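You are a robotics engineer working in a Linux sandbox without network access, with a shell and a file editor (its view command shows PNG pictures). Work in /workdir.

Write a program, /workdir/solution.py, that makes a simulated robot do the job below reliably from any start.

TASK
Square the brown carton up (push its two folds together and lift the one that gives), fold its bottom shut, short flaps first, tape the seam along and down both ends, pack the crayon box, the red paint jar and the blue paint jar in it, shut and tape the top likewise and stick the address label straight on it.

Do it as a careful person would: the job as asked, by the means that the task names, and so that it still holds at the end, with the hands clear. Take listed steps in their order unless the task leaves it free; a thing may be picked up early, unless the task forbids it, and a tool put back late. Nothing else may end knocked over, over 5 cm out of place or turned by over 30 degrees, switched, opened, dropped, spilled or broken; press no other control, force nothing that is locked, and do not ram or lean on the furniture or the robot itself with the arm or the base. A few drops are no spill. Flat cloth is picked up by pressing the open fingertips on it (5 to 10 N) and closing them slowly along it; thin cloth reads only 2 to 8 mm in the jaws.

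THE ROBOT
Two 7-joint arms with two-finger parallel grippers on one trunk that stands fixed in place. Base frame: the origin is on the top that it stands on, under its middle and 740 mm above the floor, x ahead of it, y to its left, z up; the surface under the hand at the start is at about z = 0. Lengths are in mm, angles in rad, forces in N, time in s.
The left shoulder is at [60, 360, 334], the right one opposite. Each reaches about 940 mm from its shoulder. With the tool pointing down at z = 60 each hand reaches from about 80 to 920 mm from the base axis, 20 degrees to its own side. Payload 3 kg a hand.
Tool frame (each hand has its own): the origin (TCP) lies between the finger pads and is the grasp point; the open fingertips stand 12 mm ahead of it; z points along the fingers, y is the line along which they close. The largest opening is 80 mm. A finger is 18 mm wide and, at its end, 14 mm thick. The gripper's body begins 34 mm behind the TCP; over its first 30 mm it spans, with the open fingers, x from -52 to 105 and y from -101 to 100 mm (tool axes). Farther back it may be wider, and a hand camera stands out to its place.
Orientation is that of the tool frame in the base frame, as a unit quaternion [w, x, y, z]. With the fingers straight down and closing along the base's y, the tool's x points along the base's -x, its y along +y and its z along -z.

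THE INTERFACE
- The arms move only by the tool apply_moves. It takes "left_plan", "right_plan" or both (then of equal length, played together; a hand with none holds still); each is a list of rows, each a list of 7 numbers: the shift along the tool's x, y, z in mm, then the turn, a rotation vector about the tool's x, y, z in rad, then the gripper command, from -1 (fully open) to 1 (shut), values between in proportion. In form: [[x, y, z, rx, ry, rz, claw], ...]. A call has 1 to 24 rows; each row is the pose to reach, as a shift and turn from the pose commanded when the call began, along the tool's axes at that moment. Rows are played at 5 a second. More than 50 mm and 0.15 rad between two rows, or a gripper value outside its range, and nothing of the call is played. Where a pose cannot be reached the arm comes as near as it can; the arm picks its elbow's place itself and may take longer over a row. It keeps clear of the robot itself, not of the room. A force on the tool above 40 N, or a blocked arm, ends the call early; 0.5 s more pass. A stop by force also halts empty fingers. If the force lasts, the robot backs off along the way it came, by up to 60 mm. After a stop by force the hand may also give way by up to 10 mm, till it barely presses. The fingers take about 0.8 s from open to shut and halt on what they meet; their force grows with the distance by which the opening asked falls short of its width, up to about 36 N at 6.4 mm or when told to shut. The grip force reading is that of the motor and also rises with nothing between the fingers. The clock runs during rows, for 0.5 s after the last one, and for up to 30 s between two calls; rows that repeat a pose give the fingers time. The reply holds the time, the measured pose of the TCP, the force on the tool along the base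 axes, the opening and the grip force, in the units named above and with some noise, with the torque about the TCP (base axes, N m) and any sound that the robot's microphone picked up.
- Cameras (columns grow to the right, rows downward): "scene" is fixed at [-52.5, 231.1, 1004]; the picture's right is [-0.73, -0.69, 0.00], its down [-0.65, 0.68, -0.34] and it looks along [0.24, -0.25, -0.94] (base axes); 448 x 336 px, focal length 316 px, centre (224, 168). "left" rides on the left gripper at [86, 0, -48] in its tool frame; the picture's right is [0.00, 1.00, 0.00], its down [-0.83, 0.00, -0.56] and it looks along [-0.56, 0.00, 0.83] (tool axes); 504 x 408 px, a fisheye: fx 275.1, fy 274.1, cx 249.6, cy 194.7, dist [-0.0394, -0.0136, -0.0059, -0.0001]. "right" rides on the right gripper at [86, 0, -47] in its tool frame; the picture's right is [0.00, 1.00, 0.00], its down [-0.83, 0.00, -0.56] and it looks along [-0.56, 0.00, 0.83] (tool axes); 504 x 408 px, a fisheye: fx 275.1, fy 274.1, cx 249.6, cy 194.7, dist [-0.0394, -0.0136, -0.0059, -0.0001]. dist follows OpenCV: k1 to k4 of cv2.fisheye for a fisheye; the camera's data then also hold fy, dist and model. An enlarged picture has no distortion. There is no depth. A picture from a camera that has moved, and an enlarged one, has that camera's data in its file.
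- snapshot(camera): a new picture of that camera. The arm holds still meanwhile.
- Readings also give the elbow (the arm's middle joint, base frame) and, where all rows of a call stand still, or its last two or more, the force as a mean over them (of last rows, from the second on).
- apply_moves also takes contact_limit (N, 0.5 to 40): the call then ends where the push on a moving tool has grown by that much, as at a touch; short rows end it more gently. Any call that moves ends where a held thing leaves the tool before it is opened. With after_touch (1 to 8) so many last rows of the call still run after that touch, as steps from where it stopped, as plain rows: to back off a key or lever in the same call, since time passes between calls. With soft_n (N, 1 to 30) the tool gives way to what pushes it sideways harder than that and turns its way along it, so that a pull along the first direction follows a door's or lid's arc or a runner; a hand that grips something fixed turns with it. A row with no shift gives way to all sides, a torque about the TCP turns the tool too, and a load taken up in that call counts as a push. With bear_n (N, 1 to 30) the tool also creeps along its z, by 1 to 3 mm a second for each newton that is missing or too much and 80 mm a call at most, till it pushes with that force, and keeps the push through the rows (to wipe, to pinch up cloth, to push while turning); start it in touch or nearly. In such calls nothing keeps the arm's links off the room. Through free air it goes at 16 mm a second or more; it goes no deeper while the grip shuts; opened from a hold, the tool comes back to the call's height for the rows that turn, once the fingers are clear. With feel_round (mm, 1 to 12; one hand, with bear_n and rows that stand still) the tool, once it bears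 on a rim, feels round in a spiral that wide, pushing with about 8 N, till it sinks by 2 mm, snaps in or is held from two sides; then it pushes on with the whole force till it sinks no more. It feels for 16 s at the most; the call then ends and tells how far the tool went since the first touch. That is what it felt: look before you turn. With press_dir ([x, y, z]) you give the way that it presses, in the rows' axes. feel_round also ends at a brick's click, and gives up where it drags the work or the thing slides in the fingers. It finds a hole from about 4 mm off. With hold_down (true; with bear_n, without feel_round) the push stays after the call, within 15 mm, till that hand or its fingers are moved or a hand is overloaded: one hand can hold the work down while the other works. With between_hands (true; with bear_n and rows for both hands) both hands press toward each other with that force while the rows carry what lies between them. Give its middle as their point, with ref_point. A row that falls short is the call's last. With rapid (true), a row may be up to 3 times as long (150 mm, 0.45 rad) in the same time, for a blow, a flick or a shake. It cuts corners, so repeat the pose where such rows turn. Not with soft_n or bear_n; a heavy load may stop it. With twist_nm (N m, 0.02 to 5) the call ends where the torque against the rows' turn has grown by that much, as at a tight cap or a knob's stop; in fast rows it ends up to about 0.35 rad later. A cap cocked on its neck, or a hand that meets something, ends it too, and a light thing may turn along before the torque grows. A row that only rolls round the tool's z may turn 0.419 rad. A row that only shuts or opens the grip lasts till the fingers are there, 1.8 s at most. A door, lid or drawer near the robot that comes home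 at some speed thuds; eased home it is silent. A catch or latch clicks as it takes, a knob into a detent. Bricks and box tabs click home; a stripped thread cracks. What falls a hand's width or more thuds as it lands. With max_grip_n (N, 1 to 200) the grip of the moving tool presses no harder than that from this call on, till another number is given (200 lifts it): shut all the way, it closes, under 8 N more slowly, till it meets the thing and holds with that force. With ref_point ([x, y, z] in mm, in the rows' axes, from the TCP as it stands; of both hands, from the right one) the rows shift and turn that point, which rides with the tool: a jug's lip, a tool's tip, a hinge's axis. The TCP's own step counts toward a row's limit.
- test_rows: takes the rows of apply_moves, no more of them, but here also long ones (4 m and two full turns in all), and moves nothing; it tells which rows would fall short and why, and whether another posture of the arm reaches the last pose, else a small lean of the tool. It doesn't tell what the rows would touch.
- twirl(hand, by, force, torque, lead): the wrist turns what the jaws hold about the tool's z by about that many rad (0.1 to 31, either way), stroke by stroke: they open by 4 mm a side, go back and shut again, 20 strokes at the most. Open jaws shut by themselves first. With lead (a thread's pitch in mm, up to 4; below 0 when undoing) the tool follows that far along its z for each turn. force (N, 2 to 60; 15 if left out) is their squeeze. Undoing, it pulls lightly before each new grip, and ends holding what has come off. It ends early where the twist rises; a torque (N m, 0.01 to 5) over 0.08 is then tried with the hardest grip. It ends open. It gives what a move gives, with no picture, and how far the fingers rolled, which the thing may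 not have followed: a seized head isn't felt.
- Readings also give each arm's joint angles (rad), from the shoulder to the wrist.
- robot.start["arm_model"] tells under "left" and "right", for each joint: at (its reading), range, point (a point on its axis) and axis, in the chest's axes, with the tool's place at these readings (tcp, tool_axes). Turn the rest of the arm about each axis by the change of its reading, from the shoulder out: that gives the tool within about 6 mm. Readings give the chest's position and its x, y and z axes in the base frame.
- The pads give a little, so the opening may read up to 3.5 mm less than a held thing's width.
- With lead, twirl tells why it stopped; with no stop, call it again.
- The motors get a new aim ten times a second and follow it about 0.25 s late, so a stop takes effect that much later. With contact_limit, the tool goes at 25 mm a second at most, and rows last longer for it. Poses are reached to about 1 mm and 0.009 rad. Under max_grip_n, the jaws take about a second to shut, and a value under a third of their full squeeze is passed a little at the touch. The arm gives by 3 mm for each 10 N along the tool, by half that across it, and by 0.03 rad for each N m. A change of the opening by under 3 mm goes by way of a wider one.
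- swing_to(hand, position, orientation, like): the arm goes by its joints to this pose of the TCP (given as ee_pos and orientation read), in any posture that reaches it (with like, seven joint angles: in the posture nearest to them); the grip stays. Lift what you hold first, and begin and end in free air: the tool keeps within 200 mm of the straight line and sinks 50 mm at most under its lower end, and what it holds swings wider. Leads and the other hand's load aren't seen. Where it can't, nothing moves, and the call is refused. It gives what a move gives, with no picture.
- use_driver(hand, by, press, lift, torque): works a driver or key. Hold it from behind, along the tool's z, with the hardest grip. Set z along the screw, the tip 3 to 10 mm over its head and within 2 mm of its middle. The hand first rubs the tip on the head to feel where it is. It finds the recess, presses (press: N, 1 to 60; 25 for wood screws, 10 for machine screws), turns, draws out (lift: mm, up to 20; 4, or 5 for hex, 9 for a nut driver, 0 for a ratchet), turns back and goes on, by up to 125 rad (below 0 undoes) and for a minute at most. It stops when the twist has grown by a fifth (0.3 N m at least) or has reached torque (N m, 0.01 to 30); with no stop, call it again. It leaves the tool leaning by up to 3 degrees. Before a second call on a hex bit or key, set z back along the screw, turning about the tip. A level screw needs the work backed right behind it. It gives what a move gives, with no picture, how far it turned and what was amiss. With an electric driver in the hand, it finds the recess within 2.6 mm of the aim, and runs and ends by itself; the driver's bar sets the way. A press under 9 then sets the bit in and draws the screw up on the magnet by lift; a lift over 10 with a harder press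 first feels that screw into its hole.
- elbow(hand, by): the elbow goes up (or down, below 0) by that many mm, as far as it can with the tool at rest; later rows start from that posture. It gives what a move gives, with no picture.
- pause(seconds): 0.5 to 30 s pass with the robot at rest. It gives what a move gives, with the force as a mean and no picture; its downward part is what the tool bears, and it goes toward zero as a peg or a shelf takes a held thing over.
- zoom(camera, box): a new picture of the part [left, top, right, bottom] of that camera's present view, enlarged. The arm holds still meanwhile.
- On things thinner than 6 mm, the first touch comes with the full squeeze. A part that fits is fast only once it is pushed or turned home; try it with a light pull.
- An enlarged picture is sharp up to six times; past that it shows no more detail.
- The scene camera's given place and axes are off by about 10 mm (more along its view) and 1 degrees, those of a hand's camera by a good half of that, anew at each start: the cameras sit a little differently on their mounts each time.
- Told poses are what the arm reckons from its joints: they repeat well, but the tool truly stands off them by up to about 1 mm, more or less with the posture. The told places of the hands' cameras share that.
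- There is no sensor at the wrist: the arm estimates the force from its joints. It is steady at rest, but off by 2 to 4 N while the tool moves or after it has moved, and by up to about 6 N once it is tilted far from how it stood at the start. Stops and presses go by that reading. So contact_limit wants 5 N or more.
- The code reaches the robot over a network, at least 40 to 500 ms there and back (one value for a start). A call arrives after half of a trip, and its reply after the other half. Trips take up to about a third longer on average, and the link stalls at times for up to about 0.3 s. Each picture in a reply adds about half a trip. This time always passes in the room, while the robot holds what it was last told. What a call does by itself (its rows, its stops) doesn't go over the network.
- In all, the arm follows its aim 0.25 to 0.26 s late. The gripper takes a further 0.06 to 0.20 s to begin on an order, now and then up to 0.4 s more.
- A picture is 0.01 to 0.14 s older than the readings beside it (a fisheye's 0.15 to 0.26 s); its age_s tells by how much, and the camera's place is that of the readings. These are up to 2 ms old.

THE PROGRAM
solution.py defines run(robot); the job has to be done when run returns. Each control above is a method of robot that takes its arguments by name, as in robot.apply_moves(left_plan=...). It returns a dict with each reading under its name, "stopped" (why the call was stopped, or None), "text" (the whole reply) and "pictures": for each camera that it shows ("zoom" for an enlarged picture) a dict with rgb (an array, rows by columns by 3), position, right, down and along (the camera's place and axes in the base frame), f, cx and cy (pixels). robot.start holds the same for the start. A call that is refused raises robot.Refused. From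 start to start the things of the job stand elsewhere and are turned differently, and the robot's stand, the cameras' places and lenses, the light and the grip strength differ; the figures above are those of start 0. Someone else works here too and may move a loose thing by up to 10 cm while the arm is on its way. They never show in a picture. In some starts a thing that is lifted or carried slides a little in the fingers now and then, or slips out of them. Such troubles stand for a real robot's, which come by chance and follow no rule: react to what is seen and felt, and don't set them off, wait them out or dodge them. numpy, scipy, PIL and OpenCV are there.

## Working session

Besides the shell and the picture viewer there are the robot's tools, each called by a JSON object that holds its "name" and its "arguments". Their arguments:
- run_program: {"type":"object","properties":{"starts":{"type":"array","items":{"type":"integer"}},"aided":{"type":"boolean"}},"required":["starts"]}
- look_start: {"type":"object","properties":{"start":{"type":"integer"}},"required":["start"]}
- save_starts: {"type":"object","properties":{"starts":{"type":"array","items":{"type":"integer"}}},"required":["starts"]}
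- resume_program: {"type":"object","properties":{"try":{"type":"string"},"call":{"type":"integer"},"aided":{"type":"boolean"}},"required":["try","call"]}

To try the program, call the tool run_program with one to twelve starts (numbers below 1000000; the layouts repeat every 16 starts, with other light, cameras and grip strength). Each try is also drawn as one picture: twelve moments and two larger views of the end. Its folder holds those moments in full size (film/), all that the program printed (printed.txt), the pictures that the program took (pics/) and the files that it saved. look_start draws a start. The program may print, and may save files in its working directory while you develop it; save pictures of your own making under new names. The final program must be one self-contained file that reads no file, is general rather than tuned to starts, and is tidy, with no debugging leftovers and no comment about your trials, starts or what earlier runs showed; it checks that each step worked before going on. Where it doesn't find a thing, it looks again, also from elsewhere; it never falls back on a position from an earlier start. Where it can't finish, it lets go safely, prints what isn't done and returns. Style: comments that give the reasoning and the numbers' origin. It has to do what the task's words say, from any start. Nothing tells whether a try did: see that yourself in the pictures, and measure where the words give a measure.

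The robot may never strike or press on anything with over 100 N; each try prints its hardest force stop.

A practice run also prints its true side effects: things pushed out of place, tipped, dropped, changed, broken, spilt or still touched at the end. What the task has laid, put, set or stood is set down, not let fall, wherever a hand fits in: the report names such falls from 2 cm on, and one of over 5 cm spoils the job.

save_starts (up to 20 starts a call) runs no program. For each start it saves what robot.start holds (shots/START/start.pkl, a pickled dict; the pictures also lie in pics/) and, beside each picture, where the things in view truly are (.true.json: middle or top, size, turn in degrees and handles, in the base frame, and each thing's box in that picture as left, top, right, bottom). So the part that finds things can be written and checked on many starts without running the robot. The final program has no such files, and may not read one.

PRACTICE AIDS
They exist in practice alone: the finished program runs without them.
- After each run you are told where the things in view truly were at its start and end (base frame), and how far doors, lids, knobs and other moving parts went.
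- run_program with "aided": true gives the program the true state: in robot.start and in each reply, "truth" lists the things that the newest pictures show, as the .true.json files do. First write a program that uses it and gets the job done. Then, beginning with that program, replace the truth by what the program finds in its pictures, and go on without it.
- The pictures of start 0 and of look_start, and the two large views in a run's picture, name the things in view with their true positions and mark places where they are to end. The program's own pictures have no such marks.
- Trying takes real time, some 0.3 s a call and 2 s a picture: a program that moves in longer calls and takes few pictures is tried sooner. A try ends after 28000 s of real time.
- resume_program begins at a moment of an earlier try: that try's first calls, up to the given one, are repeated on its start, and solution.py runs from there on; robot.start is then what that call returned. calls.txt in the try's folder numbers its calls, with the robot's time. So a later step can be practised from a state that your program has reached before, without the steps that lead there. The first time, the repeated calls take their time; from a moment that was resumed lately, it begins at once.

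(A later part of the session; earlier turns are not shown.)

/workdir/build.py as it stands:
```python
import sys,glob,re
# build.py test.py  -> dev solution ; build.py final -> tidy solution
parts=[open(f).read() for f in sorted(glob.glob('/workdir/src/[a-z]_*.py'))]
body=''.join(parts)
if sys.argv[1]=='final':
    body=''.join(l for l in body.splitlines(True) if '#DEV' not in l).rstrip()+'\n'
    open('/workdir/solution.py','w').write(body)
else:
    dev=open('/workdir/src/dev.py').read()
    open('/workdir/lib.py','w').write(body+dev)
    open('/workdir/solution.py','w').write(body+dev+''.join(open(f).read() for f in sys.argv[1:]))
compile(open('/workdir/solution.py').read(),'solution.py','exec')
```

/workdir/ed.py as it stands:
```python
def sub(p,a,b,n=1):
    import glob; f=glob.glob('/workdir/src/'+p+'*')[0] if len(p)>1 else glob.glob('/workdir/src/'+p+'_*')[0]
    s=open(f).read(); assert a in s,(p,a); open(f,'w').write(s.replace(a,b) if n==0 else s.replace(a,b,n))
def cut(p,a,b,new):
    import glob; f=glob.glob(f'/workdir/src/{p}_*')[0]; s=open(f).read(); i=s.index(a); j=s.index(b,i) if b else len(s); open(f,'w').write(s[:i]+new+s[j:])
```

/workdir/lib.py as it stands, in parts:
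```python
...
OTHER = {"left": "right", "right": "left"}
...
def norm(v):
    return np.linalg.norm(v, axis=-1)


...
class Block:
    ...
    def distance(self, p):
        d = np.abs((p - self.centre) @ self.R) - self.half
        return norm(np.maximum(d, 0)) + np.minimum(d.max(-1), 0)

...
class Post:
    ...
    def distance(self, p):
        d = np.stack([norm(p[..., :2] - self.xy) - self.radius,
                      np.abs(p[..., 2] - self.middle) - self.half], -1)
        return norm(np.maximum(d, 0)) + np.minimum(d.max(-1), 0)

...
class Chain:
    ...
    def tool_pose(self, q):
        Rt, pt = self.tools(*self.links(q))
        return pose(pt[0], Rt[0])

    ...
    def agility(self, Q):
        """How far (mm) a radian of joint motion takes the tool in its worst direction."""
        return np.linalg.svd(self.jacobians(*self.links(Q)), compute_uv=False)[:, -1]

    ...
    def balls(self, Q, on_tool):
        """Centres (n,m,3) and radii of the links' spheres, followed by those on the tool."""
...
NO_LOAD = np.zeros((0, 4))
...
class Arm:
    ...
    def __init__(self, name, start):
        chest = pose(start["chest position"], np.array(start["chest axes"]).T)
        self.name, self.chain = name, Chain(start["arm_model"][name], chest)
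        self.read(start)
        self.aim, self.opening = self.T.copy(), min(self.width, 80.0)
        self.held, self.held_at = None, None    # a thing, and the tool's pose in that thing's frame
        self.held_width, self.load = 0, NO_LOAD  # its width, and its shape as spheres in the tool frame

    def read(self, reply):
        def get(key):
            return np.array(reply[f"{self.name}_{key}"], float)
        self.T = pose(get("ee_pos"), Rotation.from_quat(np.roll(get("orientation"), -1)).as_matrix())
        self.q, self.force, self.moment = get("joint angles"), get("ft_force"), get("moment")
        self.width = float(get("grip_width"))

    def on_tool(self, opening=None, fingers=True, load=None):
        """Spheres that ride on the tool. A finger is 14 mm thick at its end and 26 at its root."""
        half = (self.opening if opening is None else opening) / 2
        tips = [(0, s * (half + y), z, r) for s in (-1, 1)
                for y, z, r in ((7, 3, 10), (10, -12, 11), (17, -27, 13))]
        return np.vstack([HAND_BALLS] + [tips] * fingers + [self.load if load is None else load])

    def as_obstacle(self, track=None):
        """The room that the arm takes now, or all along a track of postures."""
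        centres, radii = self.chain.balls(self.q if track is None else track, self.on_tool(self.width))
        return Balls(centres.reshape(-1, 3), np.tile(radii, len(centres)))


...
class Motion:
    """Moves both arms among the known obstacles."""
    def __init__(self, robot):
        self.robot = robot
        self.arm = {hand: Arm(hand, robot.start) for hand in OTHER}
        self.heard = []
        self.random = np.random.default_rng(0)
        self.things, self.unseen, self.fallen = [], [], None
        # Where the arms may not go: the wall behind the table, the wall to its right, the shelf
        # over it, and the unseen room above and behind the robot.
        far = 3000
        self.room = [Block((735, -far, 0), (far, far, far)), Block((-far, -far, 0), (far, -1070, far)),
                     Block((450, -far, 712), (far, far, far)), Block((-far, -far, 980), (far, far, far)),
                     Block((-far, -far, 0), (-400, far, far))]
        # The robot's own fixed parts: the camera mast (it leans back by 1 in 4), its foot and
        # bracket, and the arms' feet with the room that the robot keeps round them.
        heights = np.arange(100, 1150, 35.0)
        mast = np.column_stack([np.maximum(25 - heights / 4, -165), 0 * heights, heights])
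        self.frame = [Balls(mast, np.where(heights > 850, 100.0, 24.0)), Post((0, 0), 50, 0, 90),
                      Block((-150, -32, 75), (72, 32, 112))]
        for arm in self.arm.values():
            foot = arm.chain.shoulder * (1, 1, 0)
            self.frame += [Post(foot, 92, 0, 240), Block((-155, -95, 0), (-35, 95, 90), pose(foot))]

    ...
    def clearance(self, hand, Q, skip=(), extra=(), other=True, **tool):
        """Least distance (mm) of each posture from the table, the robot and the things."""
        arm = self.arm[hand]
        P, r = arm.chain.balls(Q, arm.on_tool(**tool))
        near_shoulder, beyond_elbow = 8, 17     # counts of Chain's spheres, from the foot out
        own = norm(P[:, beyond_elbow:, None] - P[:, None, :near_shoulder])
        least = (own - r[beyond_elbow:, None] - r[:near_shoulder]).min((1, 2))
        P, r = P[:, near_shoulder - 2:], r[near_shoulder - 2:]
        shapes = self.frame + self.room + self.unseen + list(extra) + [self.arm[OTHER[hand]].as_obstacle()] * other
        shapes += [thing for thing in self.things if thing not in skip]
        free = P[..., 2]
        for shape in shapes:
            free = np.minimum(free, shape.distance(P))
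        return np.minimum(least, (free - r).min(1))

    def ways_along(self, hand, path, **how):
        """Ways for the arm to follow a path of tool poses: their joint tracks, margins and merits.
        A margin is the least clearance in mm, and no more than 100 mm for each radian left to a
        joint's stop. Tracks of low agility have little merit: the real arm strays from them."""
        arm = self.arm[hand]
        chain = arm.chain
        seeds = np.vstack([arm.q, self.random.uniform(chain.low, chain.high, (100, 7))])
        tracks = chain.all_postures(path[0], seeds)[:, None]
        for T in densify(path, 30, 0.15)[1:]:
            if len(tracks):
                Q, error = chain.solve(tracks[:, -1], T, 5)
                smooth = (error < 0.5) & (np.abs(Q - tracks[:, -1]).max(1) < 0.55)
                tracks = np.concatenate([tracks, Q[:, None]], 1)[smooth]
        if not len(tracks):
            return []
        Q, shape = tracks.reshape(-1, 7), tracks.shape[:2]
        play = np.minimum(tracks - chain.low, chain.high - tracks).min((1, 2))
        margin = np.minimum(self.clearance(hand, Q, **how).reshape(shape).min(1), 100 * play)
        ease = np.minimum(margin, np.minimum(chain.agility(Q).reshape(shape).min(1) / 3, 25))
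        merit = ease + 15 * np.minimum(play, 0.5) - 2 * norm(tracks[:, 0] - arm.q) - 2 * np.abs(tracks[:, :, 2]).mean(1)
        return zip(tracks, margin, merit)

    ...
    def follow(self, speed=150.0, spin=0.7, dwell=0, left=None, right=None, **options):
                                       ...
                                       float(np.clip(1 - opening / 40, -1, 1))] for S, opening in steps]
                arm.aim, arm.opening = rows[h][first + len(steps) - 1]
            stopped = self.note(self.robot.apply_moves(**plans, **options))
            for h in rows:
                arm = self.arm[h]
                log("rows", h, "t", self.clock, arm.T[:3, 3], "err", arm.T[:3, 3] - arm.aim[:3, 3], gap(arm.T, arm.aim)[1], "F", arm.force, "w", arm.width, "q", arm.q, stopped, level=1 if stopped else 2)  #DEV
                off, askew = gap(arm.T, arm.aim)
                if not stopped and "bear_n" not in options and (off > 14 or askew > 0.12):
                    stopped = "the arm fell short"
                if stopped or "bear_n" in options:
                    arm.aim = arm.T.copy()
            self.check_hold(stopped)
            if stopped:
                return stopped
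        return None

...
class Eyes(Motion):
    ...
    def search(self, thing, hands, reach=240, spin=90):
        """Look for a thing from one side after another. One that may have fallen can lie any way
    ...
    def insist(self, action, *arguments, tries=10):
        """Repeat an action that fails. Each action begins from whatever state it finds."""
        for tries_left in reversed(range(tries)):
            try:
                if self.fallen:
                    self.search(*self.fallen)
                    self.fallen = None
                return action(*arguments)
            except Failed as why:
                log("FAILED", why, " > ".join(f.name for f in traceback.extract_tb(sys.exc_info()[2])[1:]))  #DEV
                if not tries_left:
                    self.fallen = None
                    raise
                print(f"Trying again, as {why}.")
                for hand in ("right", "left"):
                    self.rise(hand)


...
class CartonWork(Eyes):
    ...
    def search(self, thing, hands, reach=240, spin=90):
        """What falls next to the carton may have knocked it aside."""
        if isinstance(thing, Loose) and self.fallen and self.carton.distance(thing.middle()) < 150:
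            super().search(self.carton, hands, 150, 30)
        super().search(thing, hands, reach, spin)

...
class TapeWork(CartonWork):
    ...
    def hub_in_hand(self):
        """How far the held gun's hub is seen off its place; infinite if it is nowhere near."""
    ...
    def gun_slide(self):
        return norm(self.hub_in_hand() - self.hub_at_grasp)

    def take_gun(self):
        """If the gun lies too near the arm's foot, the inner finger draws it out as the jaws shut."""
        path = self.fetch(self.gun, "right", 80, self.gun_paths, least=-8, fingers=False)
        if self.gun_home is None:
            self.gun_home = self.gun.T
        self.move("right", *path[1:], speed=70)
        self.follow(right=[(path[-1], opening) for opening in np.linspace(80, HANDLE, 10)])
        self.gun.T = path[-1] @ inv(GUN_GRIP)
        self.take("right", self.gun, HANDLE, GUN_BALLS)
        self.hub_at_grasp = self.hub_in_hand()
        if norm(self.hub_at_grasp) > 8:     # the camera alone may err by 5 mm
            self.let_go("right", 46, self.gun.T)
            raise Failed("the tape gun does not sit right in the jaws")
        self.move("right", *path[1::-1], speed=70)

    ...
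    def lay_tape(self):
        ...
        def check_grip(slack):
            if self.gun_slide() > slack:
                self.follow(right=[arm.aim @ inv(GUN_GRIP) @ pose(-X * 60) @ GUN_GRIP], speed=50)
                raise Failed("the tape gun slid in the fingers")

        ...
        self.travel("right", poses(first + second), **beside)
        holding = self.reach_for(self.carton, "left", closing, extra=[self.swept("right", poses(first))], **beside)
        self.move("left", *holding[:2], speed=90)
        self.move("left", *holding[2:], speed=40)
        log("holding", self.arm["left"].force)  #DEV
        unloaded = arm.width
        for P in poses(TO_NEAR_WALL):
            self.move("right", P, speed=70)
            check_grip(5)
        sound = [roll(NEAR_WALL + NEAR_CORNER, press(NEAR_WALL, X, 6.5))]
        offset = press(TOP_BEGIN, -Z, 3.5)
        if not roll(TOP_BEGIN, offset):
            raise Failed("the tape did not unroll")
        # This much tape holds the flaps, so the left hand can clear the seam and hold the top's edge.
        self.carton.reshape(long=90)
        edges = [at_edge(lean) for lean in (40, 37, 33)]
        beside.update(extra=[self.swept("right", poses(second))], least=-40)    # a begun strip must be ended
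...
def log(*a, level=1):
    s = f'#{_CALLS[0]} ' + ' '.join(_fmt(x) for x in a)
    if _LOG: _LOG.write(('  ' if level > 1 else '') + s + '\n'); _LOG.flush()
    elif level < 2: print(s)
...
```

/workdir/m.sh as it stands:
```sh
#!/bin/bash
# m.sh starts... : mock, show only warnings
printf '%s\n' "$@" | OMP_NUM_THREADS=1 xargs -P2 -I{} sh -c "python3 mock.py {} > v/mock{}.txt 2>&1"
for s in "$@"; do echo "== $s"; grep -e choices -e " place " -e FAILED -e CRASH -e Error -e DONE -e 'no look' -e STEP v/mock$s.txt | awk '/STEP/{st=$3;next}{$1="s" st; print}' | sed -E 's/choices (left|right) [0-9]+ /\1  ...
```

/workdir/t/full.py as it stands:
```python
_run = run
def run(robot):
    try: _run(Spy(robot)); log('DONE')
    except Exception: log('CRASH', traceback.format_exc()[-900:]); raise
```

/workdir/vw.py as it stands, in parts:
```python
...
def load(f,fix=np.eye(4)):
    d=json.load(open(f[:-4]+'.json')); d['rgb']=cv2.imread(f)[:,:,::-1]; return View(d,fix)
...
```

```bash
cd /workdir && cat src/b_kin.py | sed -n 1,122p | grep -n "def \|radi\|BALLS" | head -30; sed -n '/def balls/,/return/p;/^def hand_balls/,/return/p' src/b_kin.py; sed -n '/def __init__/,/def /p' src/b_kin.py; cat > q3.py <<'EOF'
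import re,glob,numpy as np
rows=[]
for d in sorted(glob.glob('runs/0[5-9]*_start*/log.txt')):
    if int(d[5:8])<59: continue
    g=None;k=0
    for l in open(d):
        if 'take tape gun' in l: g=None;k=0
        m=re.search(r' hub (\S+) \[(\S+) (\S+) (\S+)\]',l)
        if m:
            v=np.array([float(x) for x in m.groups()[1:]])
            if g is None: g=v; rows.append((0,*v,d[5:17]))
            else: k+=1; rows.append((k,*(v-g),d[5:17]))
for k in range(0,8):
    A=np.array([r[1:4] for r in rows if r[0]==k and '217' not in r[4]])
    if len(A): print(k,len(A),*[np.percentile(A[:,i],[2,10,50,90,98]).round(1) for i in range(3)])
EOF
python3 q3.py; grep -h "meet the robot" runs/0[5-8]*/log.txt | sed 's/.*TEXT//' | cut -c1-20 | sort | uniq -c; grep -l "meet the robot" runs/0[5-8]*/log.txt | wc -l
```

```text
3:def hand_balls():
18:    def __init__(self, model, chest):
27:        # Links as spheres: tubes of 60 mm radius, joint housings 65 mm to either side. The arms
45:        self.radius = np.array([b[2] for b in balls], float)
47:    def links(self, Q):
59:    def tools(self, R, t):
62:    def places(self, Q):
65:    def tool_pose(self, q):
69:    def elbow(self, q):
73:    def jacobians(self, R, t):
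74:        """How each joint shifts and turns the tool, as (n,7,6); a radian counts as 300 mm."""
79:    def agility(self, Q):
80:        """How far (mm) a radian of joint motion takes the tool in its worst direction."""
83:    def solve(self, Q, T, rounds, freedoms=6):
98:    def all_postures(self, T, seeds):
114:    def balls(self, Q, on_tool):
115:        """Centres (n,m,3) and radii of the links' spheres, followed by those on the tool."""
120:        return np.concatenate([arm, hand], 1), np.concatenate([self.radius, on_tool[:, 3]])
def hand_balls():
    """The gripper without its fingers as spheres (x, y, z, r) in the tool frame. The outer
    bounds are the stated ones; the parts within them were measured in pictures of the hand."""
    body = [(0, y, z, 21) for y in np.linspace(-81, 81, 9) for z in (-54, -78)]
    corners = [(x, y, -42, 9) for x in (-9, 9) for y in (-93, 93)]
    back_box = [(-37, y, z, 17) for y in (-6, 6) for z in (-58, -74)]
    camera = [(89, 0, -52, 19), (66, 0, -66, 10), (46, 0, -76, 12)]
    flange = [(0, 0, -92, 34), (0, 0, -135, 48)]
    plug_and_grip = [(0, y, -120, 24) for y in (-68, 68)]
    return np.array(body + corners + back_box + camera + flange + plug_and_grip, float)
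    def balls(self, Q, on_tool):
        """Centres (n,m,3) and radii of the links' spheres, followed by those on the tool."""
        R, t = self.links(Q)
        Rt, pt = self.tools(R, t)
        arm = (R[:, self.link] @ self.centre[..., None])[..., 0] + t[:, self.link]
        hand = on_tool[:, :3] @ Rt.transpose(0, 2, 1) + pt[:, None]
        return np.concatenate([arm, hand], 1), np.concatenate([self.radius, on_tool[:, 3]])
    def __init__(self, model, chest):
        self.q0 = vec(*model["at"])
        self.low, self.high = np.array(model["range"]).T
        self.point = at(chest, model["point"])
        self.axis = unit(np.array(model["axis"]) @ chest[:3, :3].T)
        tool_axes = Rotation.from_matrix(np.array(model["tool_axes"]).T).as_matrix()
        self.tool = chest @ pose(model["tcp"], tool_axes)
        self.cross = np.array([np.cross(a, np.eye(3)).T for a in self.axis])
        self.shoulder = self.point[1]
        # Links as spheres: tubes of 60 mm radius, joint housings 65 mm to either side. The arms
        # mirror each other: the forearm's thin half runs on the side toward the other arm.
        p, a = self.point, self.axis
        upper, fore = unit(p[2] - p[1]), a[4] * np.sign(a[4] @ (p[4] - p[3]))
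        back = -self.tool[:3, 2]
        at_elbow, at_wrist = -np.sign(self.shoulder[1]) * a[[3, 5]]
        balls = [(0, p[1] + s * a[1], 64) for s in (-65, 0, 65)]
        balls += [(0, p[1] - s * Z, 62) for s in (80, 150)]
        balls += [(1, p[1] + s * upper, 60) for s in (110, 170, 225)]
        balls += [(2, (p[2] + p[3]) / 2 - 40 * upper + 35 * at_elbow, 60)]
        balls += [(2, p[3] + s * at_elbow, 58) for s in (-55, 0, 55)]
        balls += [(3, (p[3] + p[4]) / 2 - 152 * fore - 35 * at_elbow, 60)]
        balls += [(4, p[4] - s * fore, 58) for s in (300, 250, 200)]
        balls += [(4, p[4] - s * fore + d * at_wrist, r) for s, d, r in ((140, 55, 42), (75, 80, 40), (0, 80, 54))]
        balls += [(5, p[4] + 10 * at_wrist, 56)]
        balls += [(5, p[6] + s * back, 48) for s in (70, 110, 145)]
        self.link = np.array([b[0] for b in balls])
        self.centre = np.array([b[1] for b in balls])
        self.radius = np.array([b[2] for b in balls], float)

    def links(self, Q):
0 118 [-2.5 -2.  -0.8  0.8  2.3] [-8.5 -3.2 -0.9  0.2  1.8] [-2.7 -0.8  0.8  2.8  3.9]
1 70 [-3.  -1.8  0.2  1.5  1.8] [-2.4 -1.3  0.   2.8  4.6] [-2.6 -1.5  0.2  2.5  3. ]
2 43 [-6.5 -1.4  0.8  1.8  2.2] [-2.3 -1.4  1.   3.7  4.5] [-2.8 -2.  -0.2  1.   1.3]
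3 40 [-1.2 -1.   0.4  1.5  1.8] [-2.5 -1.5  1.   3.2  3.9] [-2.1 -1.8 -0.4  1.2  1.6]
4 40 [-1.1 -0.5  0.6  1.8  2.1] [-3.2 -2.2  0.   2.5  3.1] [-2.5 -2.  -0.5  0.8  1.4]
5 40 [-2.1 -1.8  0.   1.5  2.6] [-2.5 -2.  -0.5  1.3  2.2] [-2.1 -1.  -0.1  0.8  1.7]
6 40 [-1.8 -1.2  0.1  1.8  2.5] [-5.  -3.6 -1.5  1.   2. ] [-2.5 -1.3  0.   1.5  2.5]
7 40 [-1.6 -1.  -0.1  1.8  2.1] [-3.6 -3.  -0.5  1.3  2.3] [-2.7 -2.  -0.2  0.5  1.4]
     16  left hand out of re
      5  right hand out of r
8
```

```bash
cd /workdir && cat >> q3.py <<'EOF'
print([ (r[4],r[1:4]) for r in [(r[0],*map(float,r[1:4]),r[4]) for r in rows] if r[0]==0 and np.linalg.norm(r[1:4])>6 and '217' not in r[4]])
print([ (r[4],r[0],r[1:4]) for r in [(r[0],*map(float,r[1:4]),r[4]) for r in rows] if r[0]>0 and np.linalg.norm(r[1:4])>5 and '217' not in r[4]])
EOF
python3 q3.py | tail -2; grep -c "meet the robot" runs/0[5-8]*/log.txt | grep -v ":0"; grep -h "FAILED" runs/0{58,59,62,74,75,76,80}*/log.txt | sed 's/.*FAILED //; s/\[.*\]//; s/(.*)//' | cut -c1-110 | sort | uniq -c | sort -rn | head -30
```

```text
[('059_start118', (-6.0, 0.0, 6.75)), ('066_start11/', (-0.5, -12.2, -14.2)), ('066_start11/', (9.25, -7.0, -0.75)), ('066_start8/l', (1.0, -9.25, 0.25)), ('074_start7/l', (-0.5, -4.5, 5.25)), ('076_start6/l', (2.5, -11.2, 2.25))]
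[('059_start118', 1, (-3.0, 0.0, -20.75)), ('062_start131', 6, (4.5, 3.0, -2.5)), ('062_start131', 1, (0.75, 5.0, -2.75)), ('062_start131', 2, (0.0, 4.75, -2.25)), ('066_start6/l', 1, (-1.0, 4.75, -1.5)), ('066_start6/l', 2, (-1.75, 4.5, -1.75)), ('076_start4/l', 1, (-19.75, -0.25, -0.5)), ('076_start4/l', 2, (-29.95, 0.0, -3.0)), ('080_start211', 6, (-0.5, -5.0, 3.25)), ('080_start218', 6, (-0.5, -5.0, 0.75))]
runs/054_start20/log.txt:1
runs/054_start21/log.txt:1
runs/054_start24/log.txt:1
runs/055_start17/log.txt:4
runs/055_start26/log.txt:3
runs/065_start5/log.txt:1
runs/077_start7/log.txt:1
runs/080_start212/log.txt:9
     47 the hands found no way to their work bring_to_taping > carry > approach > travel_both
     27 the right hand found no way to  tape > lay_tape > take_gun > fetch > put_right > reach_for > approach > travel
     15 the right hand found no way to  tape > put_gun > take_gun > fetch > put_right > reach_for > approach > travel
     13 the carton slipped out of the hands bring_to_taping > carry
     12 the tape gun slid in the fingers tape > lay_tape > check_grip
      9 a move was stopped  pack > move > move_both
      8 the right hand found no way to  move_leaflet > reach_for > approach > travel
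      5 the tape gun slipped out of the fingers tape > lay_tape > travel > go_to > swing > check_hold
      4 the leaflet was not found return_leaflet > move_leaflet > reach_for > approach > find > search
      4 the label is not seen on the carton press_label
      4 the hands found no way to their work clear_place > carry > approach > travel_both
      4 a move was stopped  shut_flaps > fold > move_both
      3 the tape gun was not found find > search
      3 the tape gun slipped out of the fingers tape > put_gun > travel > go_to > <genexpr> > swing > check_hold
      3 the red paint jar slipped out of the fingers pack > move > move_both > follow > check_hold
      3 the left hand found no way to  pack > reach_for > approach > travel
      3 the crayon box slipped out of the fingers pack > move > move_both > follow > check_hold
      3 the carton was not found square > draw_out > reach_for > approach > find > search
      3 the carton was not found bring_to_taping > carry > approach > find > search
      3 the carton slipped out of the hands turn_over > carry
      2 the tape gun was not found search
      2 the tape gun slipped out of the fingers return_gun > put_gun > travel > go_to > <genexpr> > swing > check_hold
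      2 the tape gun slid in the fingers tape > lay_tape
      2 the tape gun does not sit right in the jaws tape > lay_tape > take_gun
      2 the tape did not stick all along the seam tape
      2 the right arm met something on its way bring_to_taping > carry > approach > find > search > park > travel > go
      2 the left hand found no way to  bring_to_taping > carry > approach > travel_both > park > travel
      1 the tape gun slipped out of the fingers tape > lay_tape > travel > go_to > <genexpr> > swing > check_hold
      1 the tape gun slipped out of the fingers tape > lay_tape > take_gun > fetch > put_right > set_down > travel > g
      1 the tape gun slipped out of the fingers tape > lay_tape > put_gun > travel > go_to > swing > check_hold
```

```bash
cd /workdir && cat > q3.py <<'EOF'
import re,glob,pickle,numpy as np
from lib import *
import lib
st=pickle.load(open('shots/0/start.pkl','rb'))
class R: start=st
m=Motion(R)
seen=set()
for d in sorted(glob.glob('runs/0[5-9]*_start*/log.txt')):
    L=open(d).read().splitlines()
    for i,l in enumerate(L):
        if 'meet the robot' in l:
            h='left' if 'left hand out' in l else 'right'
            for l2 in L[i+1:i+5]:
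                if f'rows {h}' in l2:
                    q=np.array(re.search(r'q \[(.*?)\]',l2)[1].split(),float); break
            else: continue
            k=(d,tuple(q.round(0)))
            if k in seen: continue
            seen.add(k)
            arm=m.arm[h]; P,r=arm.chain.balls(q[None],arm.on_tool()); P=P[0]
            own=norm(P[17:,None]-P[None,:8])-r[17:,None]-r[:8]
            a,b=np.unravel_index(own.argmin(),own.shape)
            fr=[(round((s.distance(P[6:])-r[6:]).min()),6+(s.distance(P[6:])-r[6:]).argmin()) for s in m.frame]
            j=np.argmin([f[0] for f in fr])
            print(d[5:17],h,q,'own',round(own.min()),a+17,b,'frame',j,fr[j][0],int(fr[j][1]),re.search(r'short by (\S+)',l)[1])
EOF
python3 q3.py; sed -n '/^def hand_balls/,$p' src/b_kin.py | sed -n '/def all_postures/,/return/p'
```

```text
054_start20/ right [ 0.15 -0.77 -1.72  2.86  2.35 -0.35 -0.98] own 35 24 4 frame 5 -1 24 10.0
054_start21/ right [ 0.14 -0.77 -1.71  2.87  2.36 -0.34 -0.97] own 32 24 4 frame 5 -3 24 12.0
054_start24/ right [ 0.14 -0.78 -1.72  2.87  2.32 -0.35 -0.95] own 33 24 4 frame 5 -3 24 7.0
055_start17/ left [ 0.92  0.62  0.38  1.86 -0.84  0.45  0.76] own 290 17 7 frame 5 -1 24 9.0
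055_start17/ left [ 1.24  0.58  0.04  1.9  -0.5   0.35  0.56] own 297 17 7 frame 5 -2 24 9.0
055_start17/ left [ 1.29  0.58 -0.01  1.91 -0.43  0.33  0.5 ] own 298 17 7 frame 5 -3 24 9.0
055_start26/ left [ 0.96  0.75  0.39  1.65 -0.79  0.55  0.68] own 307 17 7 frame 5 -2 24 10.0
055_start26/ left [ 1.16  0.71  0.17  1.67 -0.57  0.47  0.56] own 312 17 7 frame 5 -13 54 10.0
055_start26/ left [ 1.23  0.69  0.08  1.7  -0.47  0.44  0.51] own 313 17 7 frame 5 -8 24 11.0
065_start5/l right [-2.25  0.32  0.11  2.82 -2.36 -0.5  -3.09] own 34 24 4 frame 5 -4 43 11.0
077_start7/l right [ 1.47  0.65 -1.12  2.84  2.73  0.33  1.46] own 27 22 0 frame 5 52 22 10.0
080_start212 left [ 2.24  0.33 -1.39  2.86  2.55  0.04  1.5 ] own 18 22 2 frame 3 76 21 10.0
080_start212 left [ 2.24  0.32 -1.4   2.86  2.56  0.04  1.47] own 18 22 2 frame 3 76 21 10.0
    def all_postures(self, T, seeds):
        """Postures that reach the pose T, some 0.1 rad apart. With seven joints they form curves,
        which are walked along from the solutions that the seeds lead to."""
        found = np.zeros((0, 7))
        Q, error = self.solve(seeds, T, 40)
        while True:
            known = len(found)
            for q in Q[error < 0.5]:
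                if np.abs(found - q).max(1).min(initial=1) > 0.07:
                    found = np.vstack([found, q])
            new = found[known:]
            if not len(new):
                return found
```

```bash
cd /workdir && cat > q3.py <<'EOF'
import re,glob,pickle,numpy as np,collections
from lib import *
st=pickle.load(open('shots/0/start.pkl','rb'))
class R: start=st
m=Motion(R)
ok=[];ref=[]
def own(h,q):
    arm=m.arm[h]; P,r=arm.chain.balls(q[None],arm.on_tool()); P=P[0]
    o=norm(P[17:,None]-P[None,:8])-r[17:,None]-r[:8]
    a,b=np.unravel_index(o.argmin(),o.shape); return round(o.min()),int(a+17),int(b)
for d in sorted(glob.glob('runs/0[5-9]*_start*/log.txt')):
    if int(d[5:8])<59: continue
    for l in open(d):
        x=re.search(r'(rows|swing) (left|right).* q \[(.*?)\].* None$',l)
        if x: ok.append((*own(x[2],np.array(x[3].split(),float)),x[1]))
        x=re.search(r'refused (left|right) \[(.*?)\] (.*)',l)
        if x: ref.append((*own(x[1],np.array(x[2].split(),float)),re.sub(r'[\d.]+','N',x[3])[:90],d[5:8]))
print(len(ok),sorted(collections.Counter((o[0]//5*5,o[3]) for o in ok if o[0]<50).items()))
print(collections.Counter((o[1],o[2]) for o in ok if o[0]<30))
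print(len(ref),collections.Counter((r[3],r[0]<35) for r in ref), collections.Counter(r[4] for r in ref))
print(sorted(r[:3] for r in ref)[:25])
EOF
python3 q3.py
```

```text
19710 [((10, 'swing'), 1), ((15, 'rows'), 10), ((20, 'rows'), 6), ((20, 'swing'), 13), ((25, 'rows'), 23), ((25, 'swing'), 9), ((30, 'rows'), 26), ((30, 'swing'), 12), ((35, 'rows'), 33), ((35, 'swing'), 19), ((40, 'rows'), 22), ((40, 'swing'), 21), ((45, 'rows'), 27), ((45, 'swing'), 17)]
Counter({(17, 2): 20, (22, 2): 19, (17, 0): 8, (22, 0): 8, (56, 0): 3, (49, 0): 2, (43, 4): 1, (59, 2): 1})
132 Counter({('it found no way there; nothing moved', False): 83, ('it found no way there; nothing moved', True): 49}) Counter({'059': 36, '066': 26, '062': 23, '076': 14, '080': 13, '065': 11, '074': 7, '077': 1, '079': 1})
[(0, 22, 0), (0, 22, 0), (1, 22, 0), (1, 22, 0), (2, 22, 0), (2, 22, 0), (2, 22, 0), (2, 22, 0), (2, 22, 2), (3, 22, 0), (5, 22, 0), (5, 22, 0), (5, 22, 0), (5, 22, 0), (5, 22, 0), (5, 22, 2), (5, 22, 2), (5, 22, 2), (5, 22, 2), (6, 22, 0), (6, 22, 0), (6, 22, 0), (6, 22, 0), (6, 22, 0), (6, 22, 2)]
```

```bash
cd /workdir && sed -i 's/P\[17:,None\]/P[19:,None]/; s/r\[17:,None\]/r[19:,None]/; s/a+17/a+19/' q3.py && cat >> q3.py <<'EOF'
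print(sorted(collections.Counter(r[0]//5*5 for r in ref if r[0]<80).items()))
EOF
python3 q3.py | sed -n '1,2p;5p'
```

```text
19710 [((10, 'swing'), 1), ((15, 'rows'), 9), ((20, 'rows'), 1), ((20, 'swing'), 11), ((25, 'rows'), 5), ((25, 'swing'), 8), ((30, 'rows'), 3), ((30, 'swing'), 7), ((35, 'rows'), 5), ((35, 'swing'), 10), ((40, 'rows'), 11), ((40, 'swing'), 10), ((45, 'rows'), 12), ((45, 'swing'), 9)]
Counter({(22, 2): 19, (22, 0): 8, (49, 0): 3, (56, 0): 3, (43, 4): 1, (59, 2): 1})
[(0, 10), (5, 31), (10, 1), (15, 4), (20, 2), (35, 1), (65, 1)]
```

```bash
cd /workdir && cat > q2.py <<'EOF'
from ed import *
sub('c','''        near_shoulder, beyond_elbow = 8, 17     # counts of Chain's spheres, from the foot out
        own = norm(P[:, beyond_elbow:, None] - P[:, None, :near_shoulder])
        least = (own - r[beyond_elbow:, None] - r[:near_shoulder]).min((1, 2))
''','''        near_shoulder, wrist = 8, 19        # counts of Chain's spheres, from the foot out
        own = norm(P[:, wrist:, None] - P[:, None, :near_shoulder]) - r[wrist:, None] - r[:near_shoulder]
        least = own.min((1, 2)) - 28        # the robot won't bring a wrist nearer to its shoulder
''')
sub('c','''        self.held_width, self.load = 0, NO_LOAD  # its width, and its shape as spheres in the tool frame
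''','''        self.held_width, self.load = 0, NO_LOAD  # its width, and its shape as spheres in the tool frame
        self.balked = []                        # postures in which it fell short in the present step
''')
sub('c','''        joint's stop. Tracks of low agility have little merit: the real arm strays from them."""''',
'''        joint's stop. Tracks of low agility have little merit: the real arm strays from them.
        A track on which it has fallen short loses merit, and from the second time on margin too."""''')
sub('c','''        return zip(tracks, margin, merit)''','''        balks = sum(norm(tracks - q).min(1) < 0.7 for q in arm.balked)
        return zip(tracks, margin - 15 * np.maximum(balks - 1, 0), merit - 15 * balks)''')
sub('c','''                    stopped = "the arm fell short"
''','''                    stopped = "the arm fell short"
                    arm.balked.append(arm.q)
''')
sub('f','''        for tries_left in reversed(range(tries)):''','''        for arm in self.arm.values():
            arm.balked.clear()
        for tries_left in reversed(range(tries)):''')
sub('h','''        return norm(self.hub_in_hand() - self.hub_at_grasp)''','''        """Across the jaws the gun can't slide but only sags, by up to 6 mm, so that counts for less."""
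        return norm((self.hub_in_hand() - self.hub_at_grasp) * (1, 0.5, 1))''')
sub('h','check_grip(5)','check_grip(7)')
sub('h','''> 8:     # the camera alone may err by 5 mm''','''> 9:     # the camera alone may err by 7 mm''')
EOF
python3 q2.py; python3 build.py t/full.py; ./m.sh 4 8; cat rs.py; grep -n "STEP 8\|STEP 5" runs/080_start21[27]/log.txt
```

```text
== 4
s3 place [457.0 -146.0] 108.5 6;s6 place [443.0 -226.0] 108.0 6;s12 place [457.0 -146.0] 104.0 6;s17 place [300.0 -130.0] 100.0 6;s18 DONE;
== 8
s3 place [457.0 -146.0] 108.5 6;s6 place [443.0 -226.0] 108.0 6;s12 place [457.0 -146.0] 104.0 6;s17 place [300.0 -130.0] 100.0 6;s18 DONE;
import sys,re,base64,zlib,os
# rs.py RUN_startN FIRST LAST [extra.py]: dev build that resumes at a step; prints the call to resume at
run,first,last=sys.argv[1],int(sys.argv[2]),int(sys.argv[3])
b=base64.b64encode(zlib.compress(open(f'runs/{run}/step{first}.pkl','rb').read())).decode()
extra=open(sys.argv[4]).read() if len(sys.argv)>4 else ''
open('t/res.py','w').write(f"import base64,zlib\n{extra}\ndef run(robot):\n    dev_dump('x',0)\n    dev_run(robot,{first},{last},zlib.decompress(base64.b64decode('{b}')))\n")
os.system('python3 build.py t/res.py')
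print('call',re.search(rf'#(\d+) STEP {first} ',open(f'runs/{run}/log.txt').read())[1])
runs/080_start212/log.txt:212:#126 STEP 5 tape the bottom clock 324.3 cpu 69
runs/080_start212/log.txt:450:#262 STEP 8 pack the crayon box clock 588.1 cpu 91
runs/080_start217/log.txt:195:#119 STEP 5 tape the bottom clock 310.2 cpu 62
```

```bash
cd /workdir && for s in 210 211 213 214 215 216 218 219; do python3 lg.py 080_start$s 0 | cut -c1-150 | grep -v "spot.*\(leaflet\|goods board\)" | head -14; done; cat t/r1.py
```

```text
== runs/080_start210
137 s5 route tape gun 4 stray 88 len 571 rad 3.85 y -633 -441 x 558 z 369 cpu 69
178 s5 route tape gun 4 stray 88 len 831 rad 5.59 y -606 99 x 439 z 296 cpu 76
180 s5 refused right [-0.25 -0.48 1.15 2.73 1.71 -0.05 1.44] it found no way there; nothing moved
180 s5 route tape gun 4 stray 111 len 789 rad 4.34 y -606 9 x 502 z 304 cpu 78
181 s5 refused right [-1.09 0.06 1.81 2.29 2.41 -0.32 0.63] it found no way there; nothing moved
181 s5 route tape gun 3 stray 83 len 649 rad 2.69 y -606 -52 x 521 z 279 cpu 79
183 s5 refused right [-1.63 0.18 1.31 2.52 2.61 -0.39 0.07] it found no way there; nothing moved
183 s5 route tape gun 3 stray 51 len 346 rad 2.88 y -607 -386 x 434 z 280 cpu 80
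296 s10 spot carton 16 sup 0.60 [443.0 -229.7] 108.0 moved 1.77
296 s10 spot carton 130 sup 0.77 [325.3 -193.2] 112.2 moved 123.0
358 s13 route tape gun 5 stray 88 len 533 rad 5.09 y -631 -447 x 554 z 314 cpu 112
399 s13 route tape gun 8 stray 77 len 943 rad 5.92 y -616 99 x 433 z 276 cpu 119
433 s14 route tape gun 2 stray 52 len 86 rad 0.52 y -607 -594 x 313 z 132 cpu 122
== runs/080_start211
132 s5 route tape gun 5 stray 89 len 613 rad 5.09 y -642 -440 x 556 z 354 cpu 63
175 s5 route tape gun 8 stray 89 len 922 rad 5.38 y -627 101 x 453 z 347 cpu 70
355 s13 route tape gun 4 stray 89 len 537 rad 5.21 y -645 -450 x 530 z 278 cpu 100
396 s13 route tape gun 6 stray 88 len 897 rad 4.34 y -606 102 x 423 z 307 cpu 105
428 s14 route tape gun 3 stray 52 len 111 rad 0.73 y -614 -606 x 311 z 132 cpu 108
441 s15 refused left [1.32 -1.42 0.48 2.54 0.21 1.06 1.46] it found no way there; nothing moved
442 s15 swing left [150.0 160.1 803.3] q [1.47 -1.16 -0.47 2.26 -1.96 -0.54 -1.99] off 3.93 None
454 s15 spot label 16 sup 0.00 [22.7 110.2] 24.5 moved 22.9
454 s15 route label 5 stray 83 len 609 rad 4.87 y -90 134 x 409 z 329 cpu 124
468 s15 hanging 0.64 [1.75 0.50 0.00] 1.33
489 s16 label 4.53 0.33
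523 s18 DONE
== runs/080_start213
135 s5 route tape gun 5 stray 90 len 630 rad 5.38 y -633 -441 x 555 z 317 cpu 69
141 s5 refused right [1.40 -0.99 -1.87 2.19 -2.50 -0.40 1.86] it found no way there; nothing moved
141 s5 route tape gun 2 stray 50 len 115 rad 1.04 y -530 -441 x 556 z 320 cpu 69
179 s5 route tape gun 7 stray 89 len 874 rad 5.10 y -606 99 x 428 z 337 cpu 77
296 s10 spot carton 16 sup 0.68 [444.5 -228.5] 109.9 moved 3.58
336 s12 spot carton 16 sup 0.39 [449.2 -231.0] 108.0 moved 4.25
336 s12 spot carton 130 sup 0.39 [449.2 -231.0] 108.0 moved 4.25
367 s13 route tape gun 5 stray 89 len 465 rad 5.00 y -659 -450 x 530 z 265 cpu 113
371 s13 swing right [468.0 -597.3 243.8] q [0.74 -1.10 -1.55 2.84 0.20 -0.20 0.10] off 0.44 None
408 s13 route tape gun 6 stray 88 len 955 rad 5.14 y -613 98 x 446 z 271 cpu 119
440 s14 route tape gun 2 stray 52 len 77 rad 0.42 y -601 -589 x 310 z 133 cpu 122
446 s14 spot tape gun 16 sup 0.11 [178.7 -538.3] 19.4 moved 7.84
446 s14 spot tape gun 130 sup 0.14 [178.6 -539.2] 20.3 moved 8.41
== runs/080_start214
131 s5 route tape gun 6 stray 90 len 739 rad 4.96 y -631 -410 x 625 z 378 cpu 65
174 s5 route tape gun 7 stray 89 len 865 rad 4.60 y -606 100 x 425 z 316 cpu 71
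293 s10 spot carton 16 sup 0.67 [443.2 -230.0] 108.2 moved 3.20
293 s10 spot carton 130 sup 0.52 [363.7 -176.7] 109.2 moved 92.6
353 s13 route tape gun 5 stray 87 len 450 rad 5.18 y -625 -450 x 540 z 285 cpu 102
392 s13 route tape gun 4 stray 85 len 878 rad 5.01 y -606 99 x 416 z 264 cpu 108
395 s13 refused right [-1.43 0.49 2.31 2.89 1.58 -0.40 1.07] it found no way there; nothing moved
395 s13 route tape gun 4 stray 128 len 875 rad 4.26 y -606 15 x 462 z 325 cpu 110
397 s13 refused right [0.23 -0.66 0.42 2.91 2.04 -0.16 -0.01] it found no way there; nothing moved
397 s13 route tape gun 3 stray 105 len 640 rad 2.68 y -606 -122 x 483 z 344 cpu 110
426 s14 route tape gun 2 stray 51 len 80 rad 0.39 y -606 -589 x 311 z 132 cpu 113
450 s15 spot label 16 sup 0.00 [33.5 182.9] -2.66 moved 20.6
450 s15 route label 5 stray 85 len 620 rad 3.40 y -113 161 x 402 z 344 cpu 119
== runs/080_start215
143 s5 route tape gun 4 stray 75 len 515 rad 4.41 y -642 -436 x 554 z 275 cpu 69
147 s5 refused right [0.43 -1.10 -1.53 2.88 -2.33 0.19 0.46] it found no way there; nothing moved
147 s5 route tape gun 3 stray 55 len 266 rad 1.63 y -556 -436 x 554 z 320 cpu 69
176 s5 hub 0.37 [1.75 2.25 -0.00]
189 s5 route tape gun 8 stray 86 len 984 rad 4.68 y -643 103 x 441 z 330 cpu 77
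307 s10 spot carton 16 sup 0.68 [443.5 -234.7] 108.9 moved 6.58
369 s13 route tape gun 5 stray 86 len 510 rad 5.17 y -615 -450 x 534 z 304 cpu 107
410 s13 route tape gun 6 stray 84 len 889 rad 4.41 y -622 101 x 412 z 260 cpu 112
412 s13 refused right [-1.73 0.03 1.18 2.81 1.05 1.35 0.43] it found no way there; nothing moved
412 s13 route tape gun 3 stray 117 len 516 rad 2.30 y -606 -238 x 472 z 203 cpu 113
442 s14 route tape gun 2 stray 53 len 97 rad 0.72 y -609 -604 x 314 z 132 cpu 117
467 s15 spot label 16 sup 0.00 [46.7 157.2] -23.6 moved 25.7
467 s15 route label 4 stray 87 len 581 rad 2.50 y -101 169 x 404 z 318 cpu 125
== runs/080_start216
132 s5 route tape gun 5 stray 89 len 748 rad 4.97 y -625 -407 x 624 z 376 cpu 66
134 s5 refused right [0.45 -0.42 -0.79 2.74 0.97 0.09 0.09] it found no way there; nothing moved
134 s5 route tape gun 3 stray 126 len 503 rad 4.00 y -663 -440 x 555 z 410 cpu 67
175 s5 route tape gun 7 stray 82 len 941 rad 4.43 y -623 99 x 417 z 299 cpu 74
355 s13 route tape gun 4 stray 87 len 504 rad 5.07 y -652 -448 x 530 z 290 cpu 103
395 s13 route tape gun 7 stray 84 len 918 rad 5.76 y -606 100 x 427 z 293 cpu 111
401 s13 refused right [0.04 -0.31 0.63 2.82 1.94 -0.38 0.56] it found no way there; nothing moved
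401 s13 route tape gun 4 stray 89 len 505 rad 2.50 y -606 -197 x 429 z 263 cpu 112
433 s14 route tape gun 2 stray 51 len 82 rad 0.37 y -606 -593 x 314 z 133 cpu 115
456 s15 spot label 16 sup 0.03 [42.7 182.1] -3.99 moved 27.0
456 s15 route label 5 stray 78 len 650 rad 3.66 y -101 160 x 401 z 338 cpu 122
469 s15 hanging 0.56 [3.00 -1.75 0.00] 0.67
490 s16 label 2.88 0.67
== runs/080_start218
133 s5 route tape gun 5 stray 89 len 720 rad 5.10 y -638 -424 x 575 z 392 cpu 69
176 s5 route tape gun 7 stray 89 len 1044 rad 5.04 y -642 100 x 405 z 288 cpu 76
291 s10 spot carton 16 sup 0.59 [444.8 -230.0] 108.1 moved 5.51
291 s10 spot carton 130 sup 0.31 [365.8 -176.0] 110.7 moved 92.5
353 s13 route tape gun 4 stray 89 len 540 rad 5.11 y -651 -450 x 540 z 293 cpu 108
392 s13 route tape gun 6 stray 90 len 802 rad 4.82 y -606 100 x 422 z 260 cpu 113
425 s14 route tape gun 4 stray 70 len 314 rad 3.45 y -652 -595 x 313 z 230 cpu 118
444 s15 swing left [-44.0 325.8 601.8] q [2.57 -1.11 0.22 2.15 -0.17 2.21 0.80] off 0.42 None
454 s15 spot label 16 sup 0.04 [-10.6 160.5] -9.33 moved 22.1
454 s15 route label 5 stray 90 len 581 rad 4.04 y -94 141 x 402 z 315 cpu 125
466 s15 hanging 0.52 [0.75 1.00 0.00] -0.33
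487 s16 label 4.53 0.00
521 s18 DONE
== runs/080_start219
131 s5 route tape gun 3 stray 90 len 530 rad 3.72 y -630 -440 x 562 z 341 cpu 62
170 s5 route tape gun 5 stray 77 len 885 rad 5.37 y -606 98 x 419 z 357 cpu 70
359 s13 route tape gun 4 stray 79 len 485 rad 5.10 y -662 -449 x 530 z 260 cpu 101
362 s13 swing right [455.4 -592.1 233.2] q [0.70 -0.96 -1.50 2.86 0.23 -0.15 0.16] off 0.40 None
363 s13 swing right [483.9 -482.9 235.6] q [0.94 -1.13 -1.36 2.81 1.12 -0.17 -0.62] off 2.16 None
363 s13 route tape gun 3 stray 128 len 371 rad 3.67 y -546 -450 x 585 z 350 cpu 102
401 s13 route tape gun 8 stray 89 len 887 rad 4.71 y -606 100 x 446 z 269 cpu 109
433 s14 route tape gun 3 stray 50 len 90 rad 0.47 y -608 -600 x 310 z 139 cpu 111
445 s15 refused left [1.18 -1.27 -0.21 2.48 0.84 1.68 0.40] it found no way there; nothing moved
456 s15 spot label 16 sup 0.10 [-18.5 193.4] -0.43 moved 24.8
456 s15 route label 4 stray 66 len 607 rad 3.74 y -102 170 x 401 z 322 cpu 118
468 s15 hanging 0.57 [1.25 0.00 0.00] -0.67
489 s16 label 3.63 1.00
def dev_setup(job):
    job.gun.T = flat_pose(*job.arm['right'].T[:2, 3], 0); job.fallen = job.gun, ['right']
    if job.gun.T[1, 3] > -300:
        job.tape_heard = [True] * 3; job.carton.reshape(long=90)
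```

```bash
cd /workdir && cat > q3.py <<'EOF'
import re,glob,pickle,numpy as np,collections
from lib import *
np.set_printoptions(precision=2,suppress=True,linewidth=200)
st=pickle.load(open('shots/0/start.pkl','rb'))
class R: start=st
m=Motion(R)
print(m.arm['left'].chain.low,m.arm['left'].chain.high)
def info(h,q,qo):
    arm=m.arm[h]; P,r=arm.chain.balls(q[None],arm.on_tool()); P=P[0]
    o=(norm(P[19:,None]-P[None,:8])-r[19:,None]-r[:8]).min()
    fr=[round((s.distance(P[6:])-r[6:]).min()) for s in m.frame]
    a=m.arm[OTHER[h]]; a.q=qo
    return f"own {o:.0f} frame{np.argmin(fr)} {min(fr)} other {(a.as_obstacle().distance(P)-r).min():.0f} play {np.minimum(q-arm.chain.low,arm.chain.high-q).min():.2f} agi {arm.chain.agility(q[None])[0]:.0f} at {arm.chain.tool_pose(q)[:3,3].round()}",o
n=0
for d in sorted(glob.glob('runs/0[5-9]*_start*/log.txt')):
    if d[5:8] not in ('062','080','059'): continue
    Q={h:np.array(st[h+'_joint angles']) for h in OTHER}; step=0
    for l in open(d):
        if 'STEP' in l: step=l.split()[2]
        x=re.search(r'(rows|swing) (left|right).* q \[(.*?)\]',l)
        if x:
            q=np.array(x[3].split(),float); y=re.search(r'off (\S+)',l)
            if y and float(y[1])>0.6: print('OFF',d[5:17],step,x[2],y[1],Q[x[2]],'->',q)
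            Q[x[2]]=q
        x=re.search(r'refused (left|right) \[(.*?)\] (.*)',l)
        if x and d[5:8]=='080':
            q=np.array(x[2].split(),float); s,o=info(x[1],q,Q[OTHER[x[1]]])
            if o>28: print('REF',d[5:17],step,x[1],q,s,'from z',m.arm[x[1]].chain.tool_pose(Q[x[1]])[2,3].round())
EOF
python3 q3.py | cut -c1-210
```

```text
[-2.86 -1.73 -2.86  0.1  -2.86 -0.58 -3.65] [2.86 1.73 2.86 3.04 2.86 3.12 2.08]
OFF 059_start116 14 left 2.52 [ 2.04 -1.    0.36  2.35 -1.49  0.39  0.22] -> [ 0.97  1.07  2.86  2.33 -2.48  1.92 -0.18]
OFF 059_start117 14 left 2.85 [ 1.58 -0.87 -0.02  2.58  0.12  0.47 -0.33] -> [ 2.27 -0.96 -0.12  2.12  2.86 -0.57 -3.15]
OFF 059_start117 14 left 5.32 [ 2.27 -0.96 -0.12  2.12  2.86 -0.57 -3.15] -> [ 1.88 -1.05  0.25  2.25 -2.84 -0.28 -3.66]
OFF 059_start118 13 right 0.76 [ 1.88  0.14 -0.9   2.23 -0.63  0.86  1.17] -> [ 1.73  0.03 -0.92  2.27 -0.44  0.78  1.07]
OFF 059_start118 13 right 0.73 [ 0.25 -0.92 -1.16  2.46  1.93 -0.54 -0.59] -> [ 0.28 -0.98 -1.16  2.46  1.78 -0.56 -0.54]
OFF 059_start118 13 right 0.66 [ 0.28 -0.98 -1.16  2.46  1.78 -0.56 -0.54] -> [ 0.31 -0.99 -1.17  2.44  1.56 -0.55 -0.45]
OFF 062_start128 13 right 0.73 [-1.55  1.01  1.9   2.41  0.34 -0.26  0.34] -> [-1.64  1.15  1.81  2.42  0.12 -0.24  0.1 ]
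OFF 062_start128 13 right 3.23 [-1.64  1.15  1.81  2.42  0.12 -0.24  0.1 ] -> [-1.74  1.26  1.88  2.33  1.66 -0.17 -1.77]
OFF 062_start130 13 right 1.07 [ 1.39 -1.15 -1.47  2.46  0.57 -0.19 -0.17] -> [ 1.35 -1.22 -1.44  2.46  0.41 -0.2  -0.33]
OFF 062_start130 13 right 0.87 [ 1.35 -1.22 -1.44  2.46  0.41 -0.2  -0.33] -> [ 1.33 -1.27 -1.43  2.44  0.29 -0.22 -0.44]
OFF 062_start131 13 right 2.14 [-1.78  1.15  1.53  2.44  0.33 -0.2   0.06] -> [-1.8   1.24  1.72  2.38  1.11 -0.2  -0.99]
OFF 062_start131 13 right 1.06 [-1.88  1.26  1.73  2.44  0.21 -0.22 -0.32] -> [-1.89  1.31  1.72  2.49  0.12 -0.22 -0.41]
OFF 062_start131 15 left 2.06 [ 2.08 -0.69  0.84  2.78 -1.31  1.32  1.07] -> [ 0.59  0.75  2.7   2.93 -2.68  2.56  0.28]
OFF 062_start141 13 right 0.63 [-1.83  0.81  1.57  2.7   0.66 -0.17  0.17] -> [-1.82  0.94  1.6   2.58  0.48 -0.19  0.02]
OFF 062_start141 13 right 1.96 [-1.82  0.94  1.6   2.58  0.48 -0.19  0.02] -> [-1.83  1.1   1.75  2.48  1.02 -0.19 -0.81]
OFF 062_start141 13 right 0.69 [-1.82  1.18  1.68  2.4   0.45 -0.18 -0.46] -> [-1.82  1.22  1.7   2.37  0.37 -0.19 -0.53]
OFF 062_start141 13 right 1.38 [-1.82  1.22  1.7   2.37  0.37 -0.19 -0.53] -> [-1.86  1.26  1.71  2.47  0.29 -0.21 -0.6 ]
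OFF 062_start141 13 right 1.32 [-1.86  1.26  1.71  2.47  0.29 -0.21 -0.6 ] -> [-1.84  1.32  1.8   2.41  0.64 -0.21 -0.99]
REF 080_start210 5 right [-0.25 -0.48  1.15  2.73  1.71 -0.05  1.44] own 141 frame0 150 other 300 play 0.31 agi 17 at [ 432. -138.  275.] from z 294.0
REF 080_start210 5 right [-1.09  0.06  1.81  2.29  2.41 -0.32  0.63] own 197 frame5 204 other 372 play 0.26 agi 11 at [ 484. -114.  266.] from z 281.0
REF 080_start210 5 right [-1.63  0.18  1.31  2.52  2.61 -0.39  0.07] own 129 frame5 179 other 531 play 0.19 agi 37 at [ 371. -517.  149.] from z 243.0
REF 080_start211 15 left [ 1.32 -1.42  0.48  2.54  0.21  1.06  1.46] own 208 frame0 47 other 266 play 0.31 agi 163 at [-70.  99. 608.] from z 548.0
OFF 080_start211 15 left 3.93 [ 1.06 -0.96  0.39  2.47  0.24  0.97  0.85] -> [ 1.47 -1.16 -0.47  2.26 -1.96 -0.54 -1.99]
REF 080_start213 5 right [ 1.4  -0.99 -1.87  2.19 -2.5  -0.4   1.86] own 222 frame5 134 other 522 play 0.18 agi 104 at [ 555. -445.  269.] from z 317.0
REF 080_start213 15 left [ 2.27 -1.18  0.09  2.38 -1.22  1.84  0.3 ] own 262 frame3 112 other 341 play 0.55 agi 169 at [111. 148. 702.] from z 551.0
REF 080_start214 13 right [-1.43  0.49  2.31  2.89  1.58 -0.4   1.07] own 84 frame5 162 other 354 play 0.15 agi 26 at [ 362. -157.  206.] from z 262.0
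REF 080_start214 13 right [ 0.23 -0.66  0.42  2.91  2.04 -0.16 -0.01] own 104 frame5 135 other 428 play 0.13 agi 30 at [ 404. -278.  309.] from z 267.0
REF 080_start215 5 right [ 0.43 -1.1  -1.53  2.88 -2.33  0.19  0.46] own 38 frame5 67 other 472 play 0.16 agi 79 at [ 404. -516.  259.] from z 270.0
REF 080_start215 13 right [-1.73  0.03  1.18  2.81  1.05  1.35  0.43] own 112 frame5 92 other 518 play 0.23 agi 57 at [ 350. -346.  162.] from z 146.0
REF 080_start216 5 right [ 0.45 -0.42 -0.79  2.74  0.97  0.09  0.09] own 155 frame5 189 other 472 play 0.30 agi 43 at [ 493. -533.  270.] from z 269.0
REF 080_start216 13 right [ 0.04 -0.31  0.63  2.82  1.94 -0.38  0.56] own 121 frame5 144 other 405 play 0.20 agi 30 at [ 414. -301.  247.] from z 259.0
OFF 080_start219 13 right 2.16 [ 0.7  -0.96 -1.5   2.86  0.23 -0.15  0.16] -> [ 0.94 -1.13 -1.36  2.81  1.12 -0.17 -0.62]
REF 080_start219 15 left [ 1.18 -1.27 -0.21  2.48  0.84  1.68  0.4 ] own 205 frame3 101 other 362 play 0.46 agi 172 at [ 40. 166. 633.] from z 481.0
```

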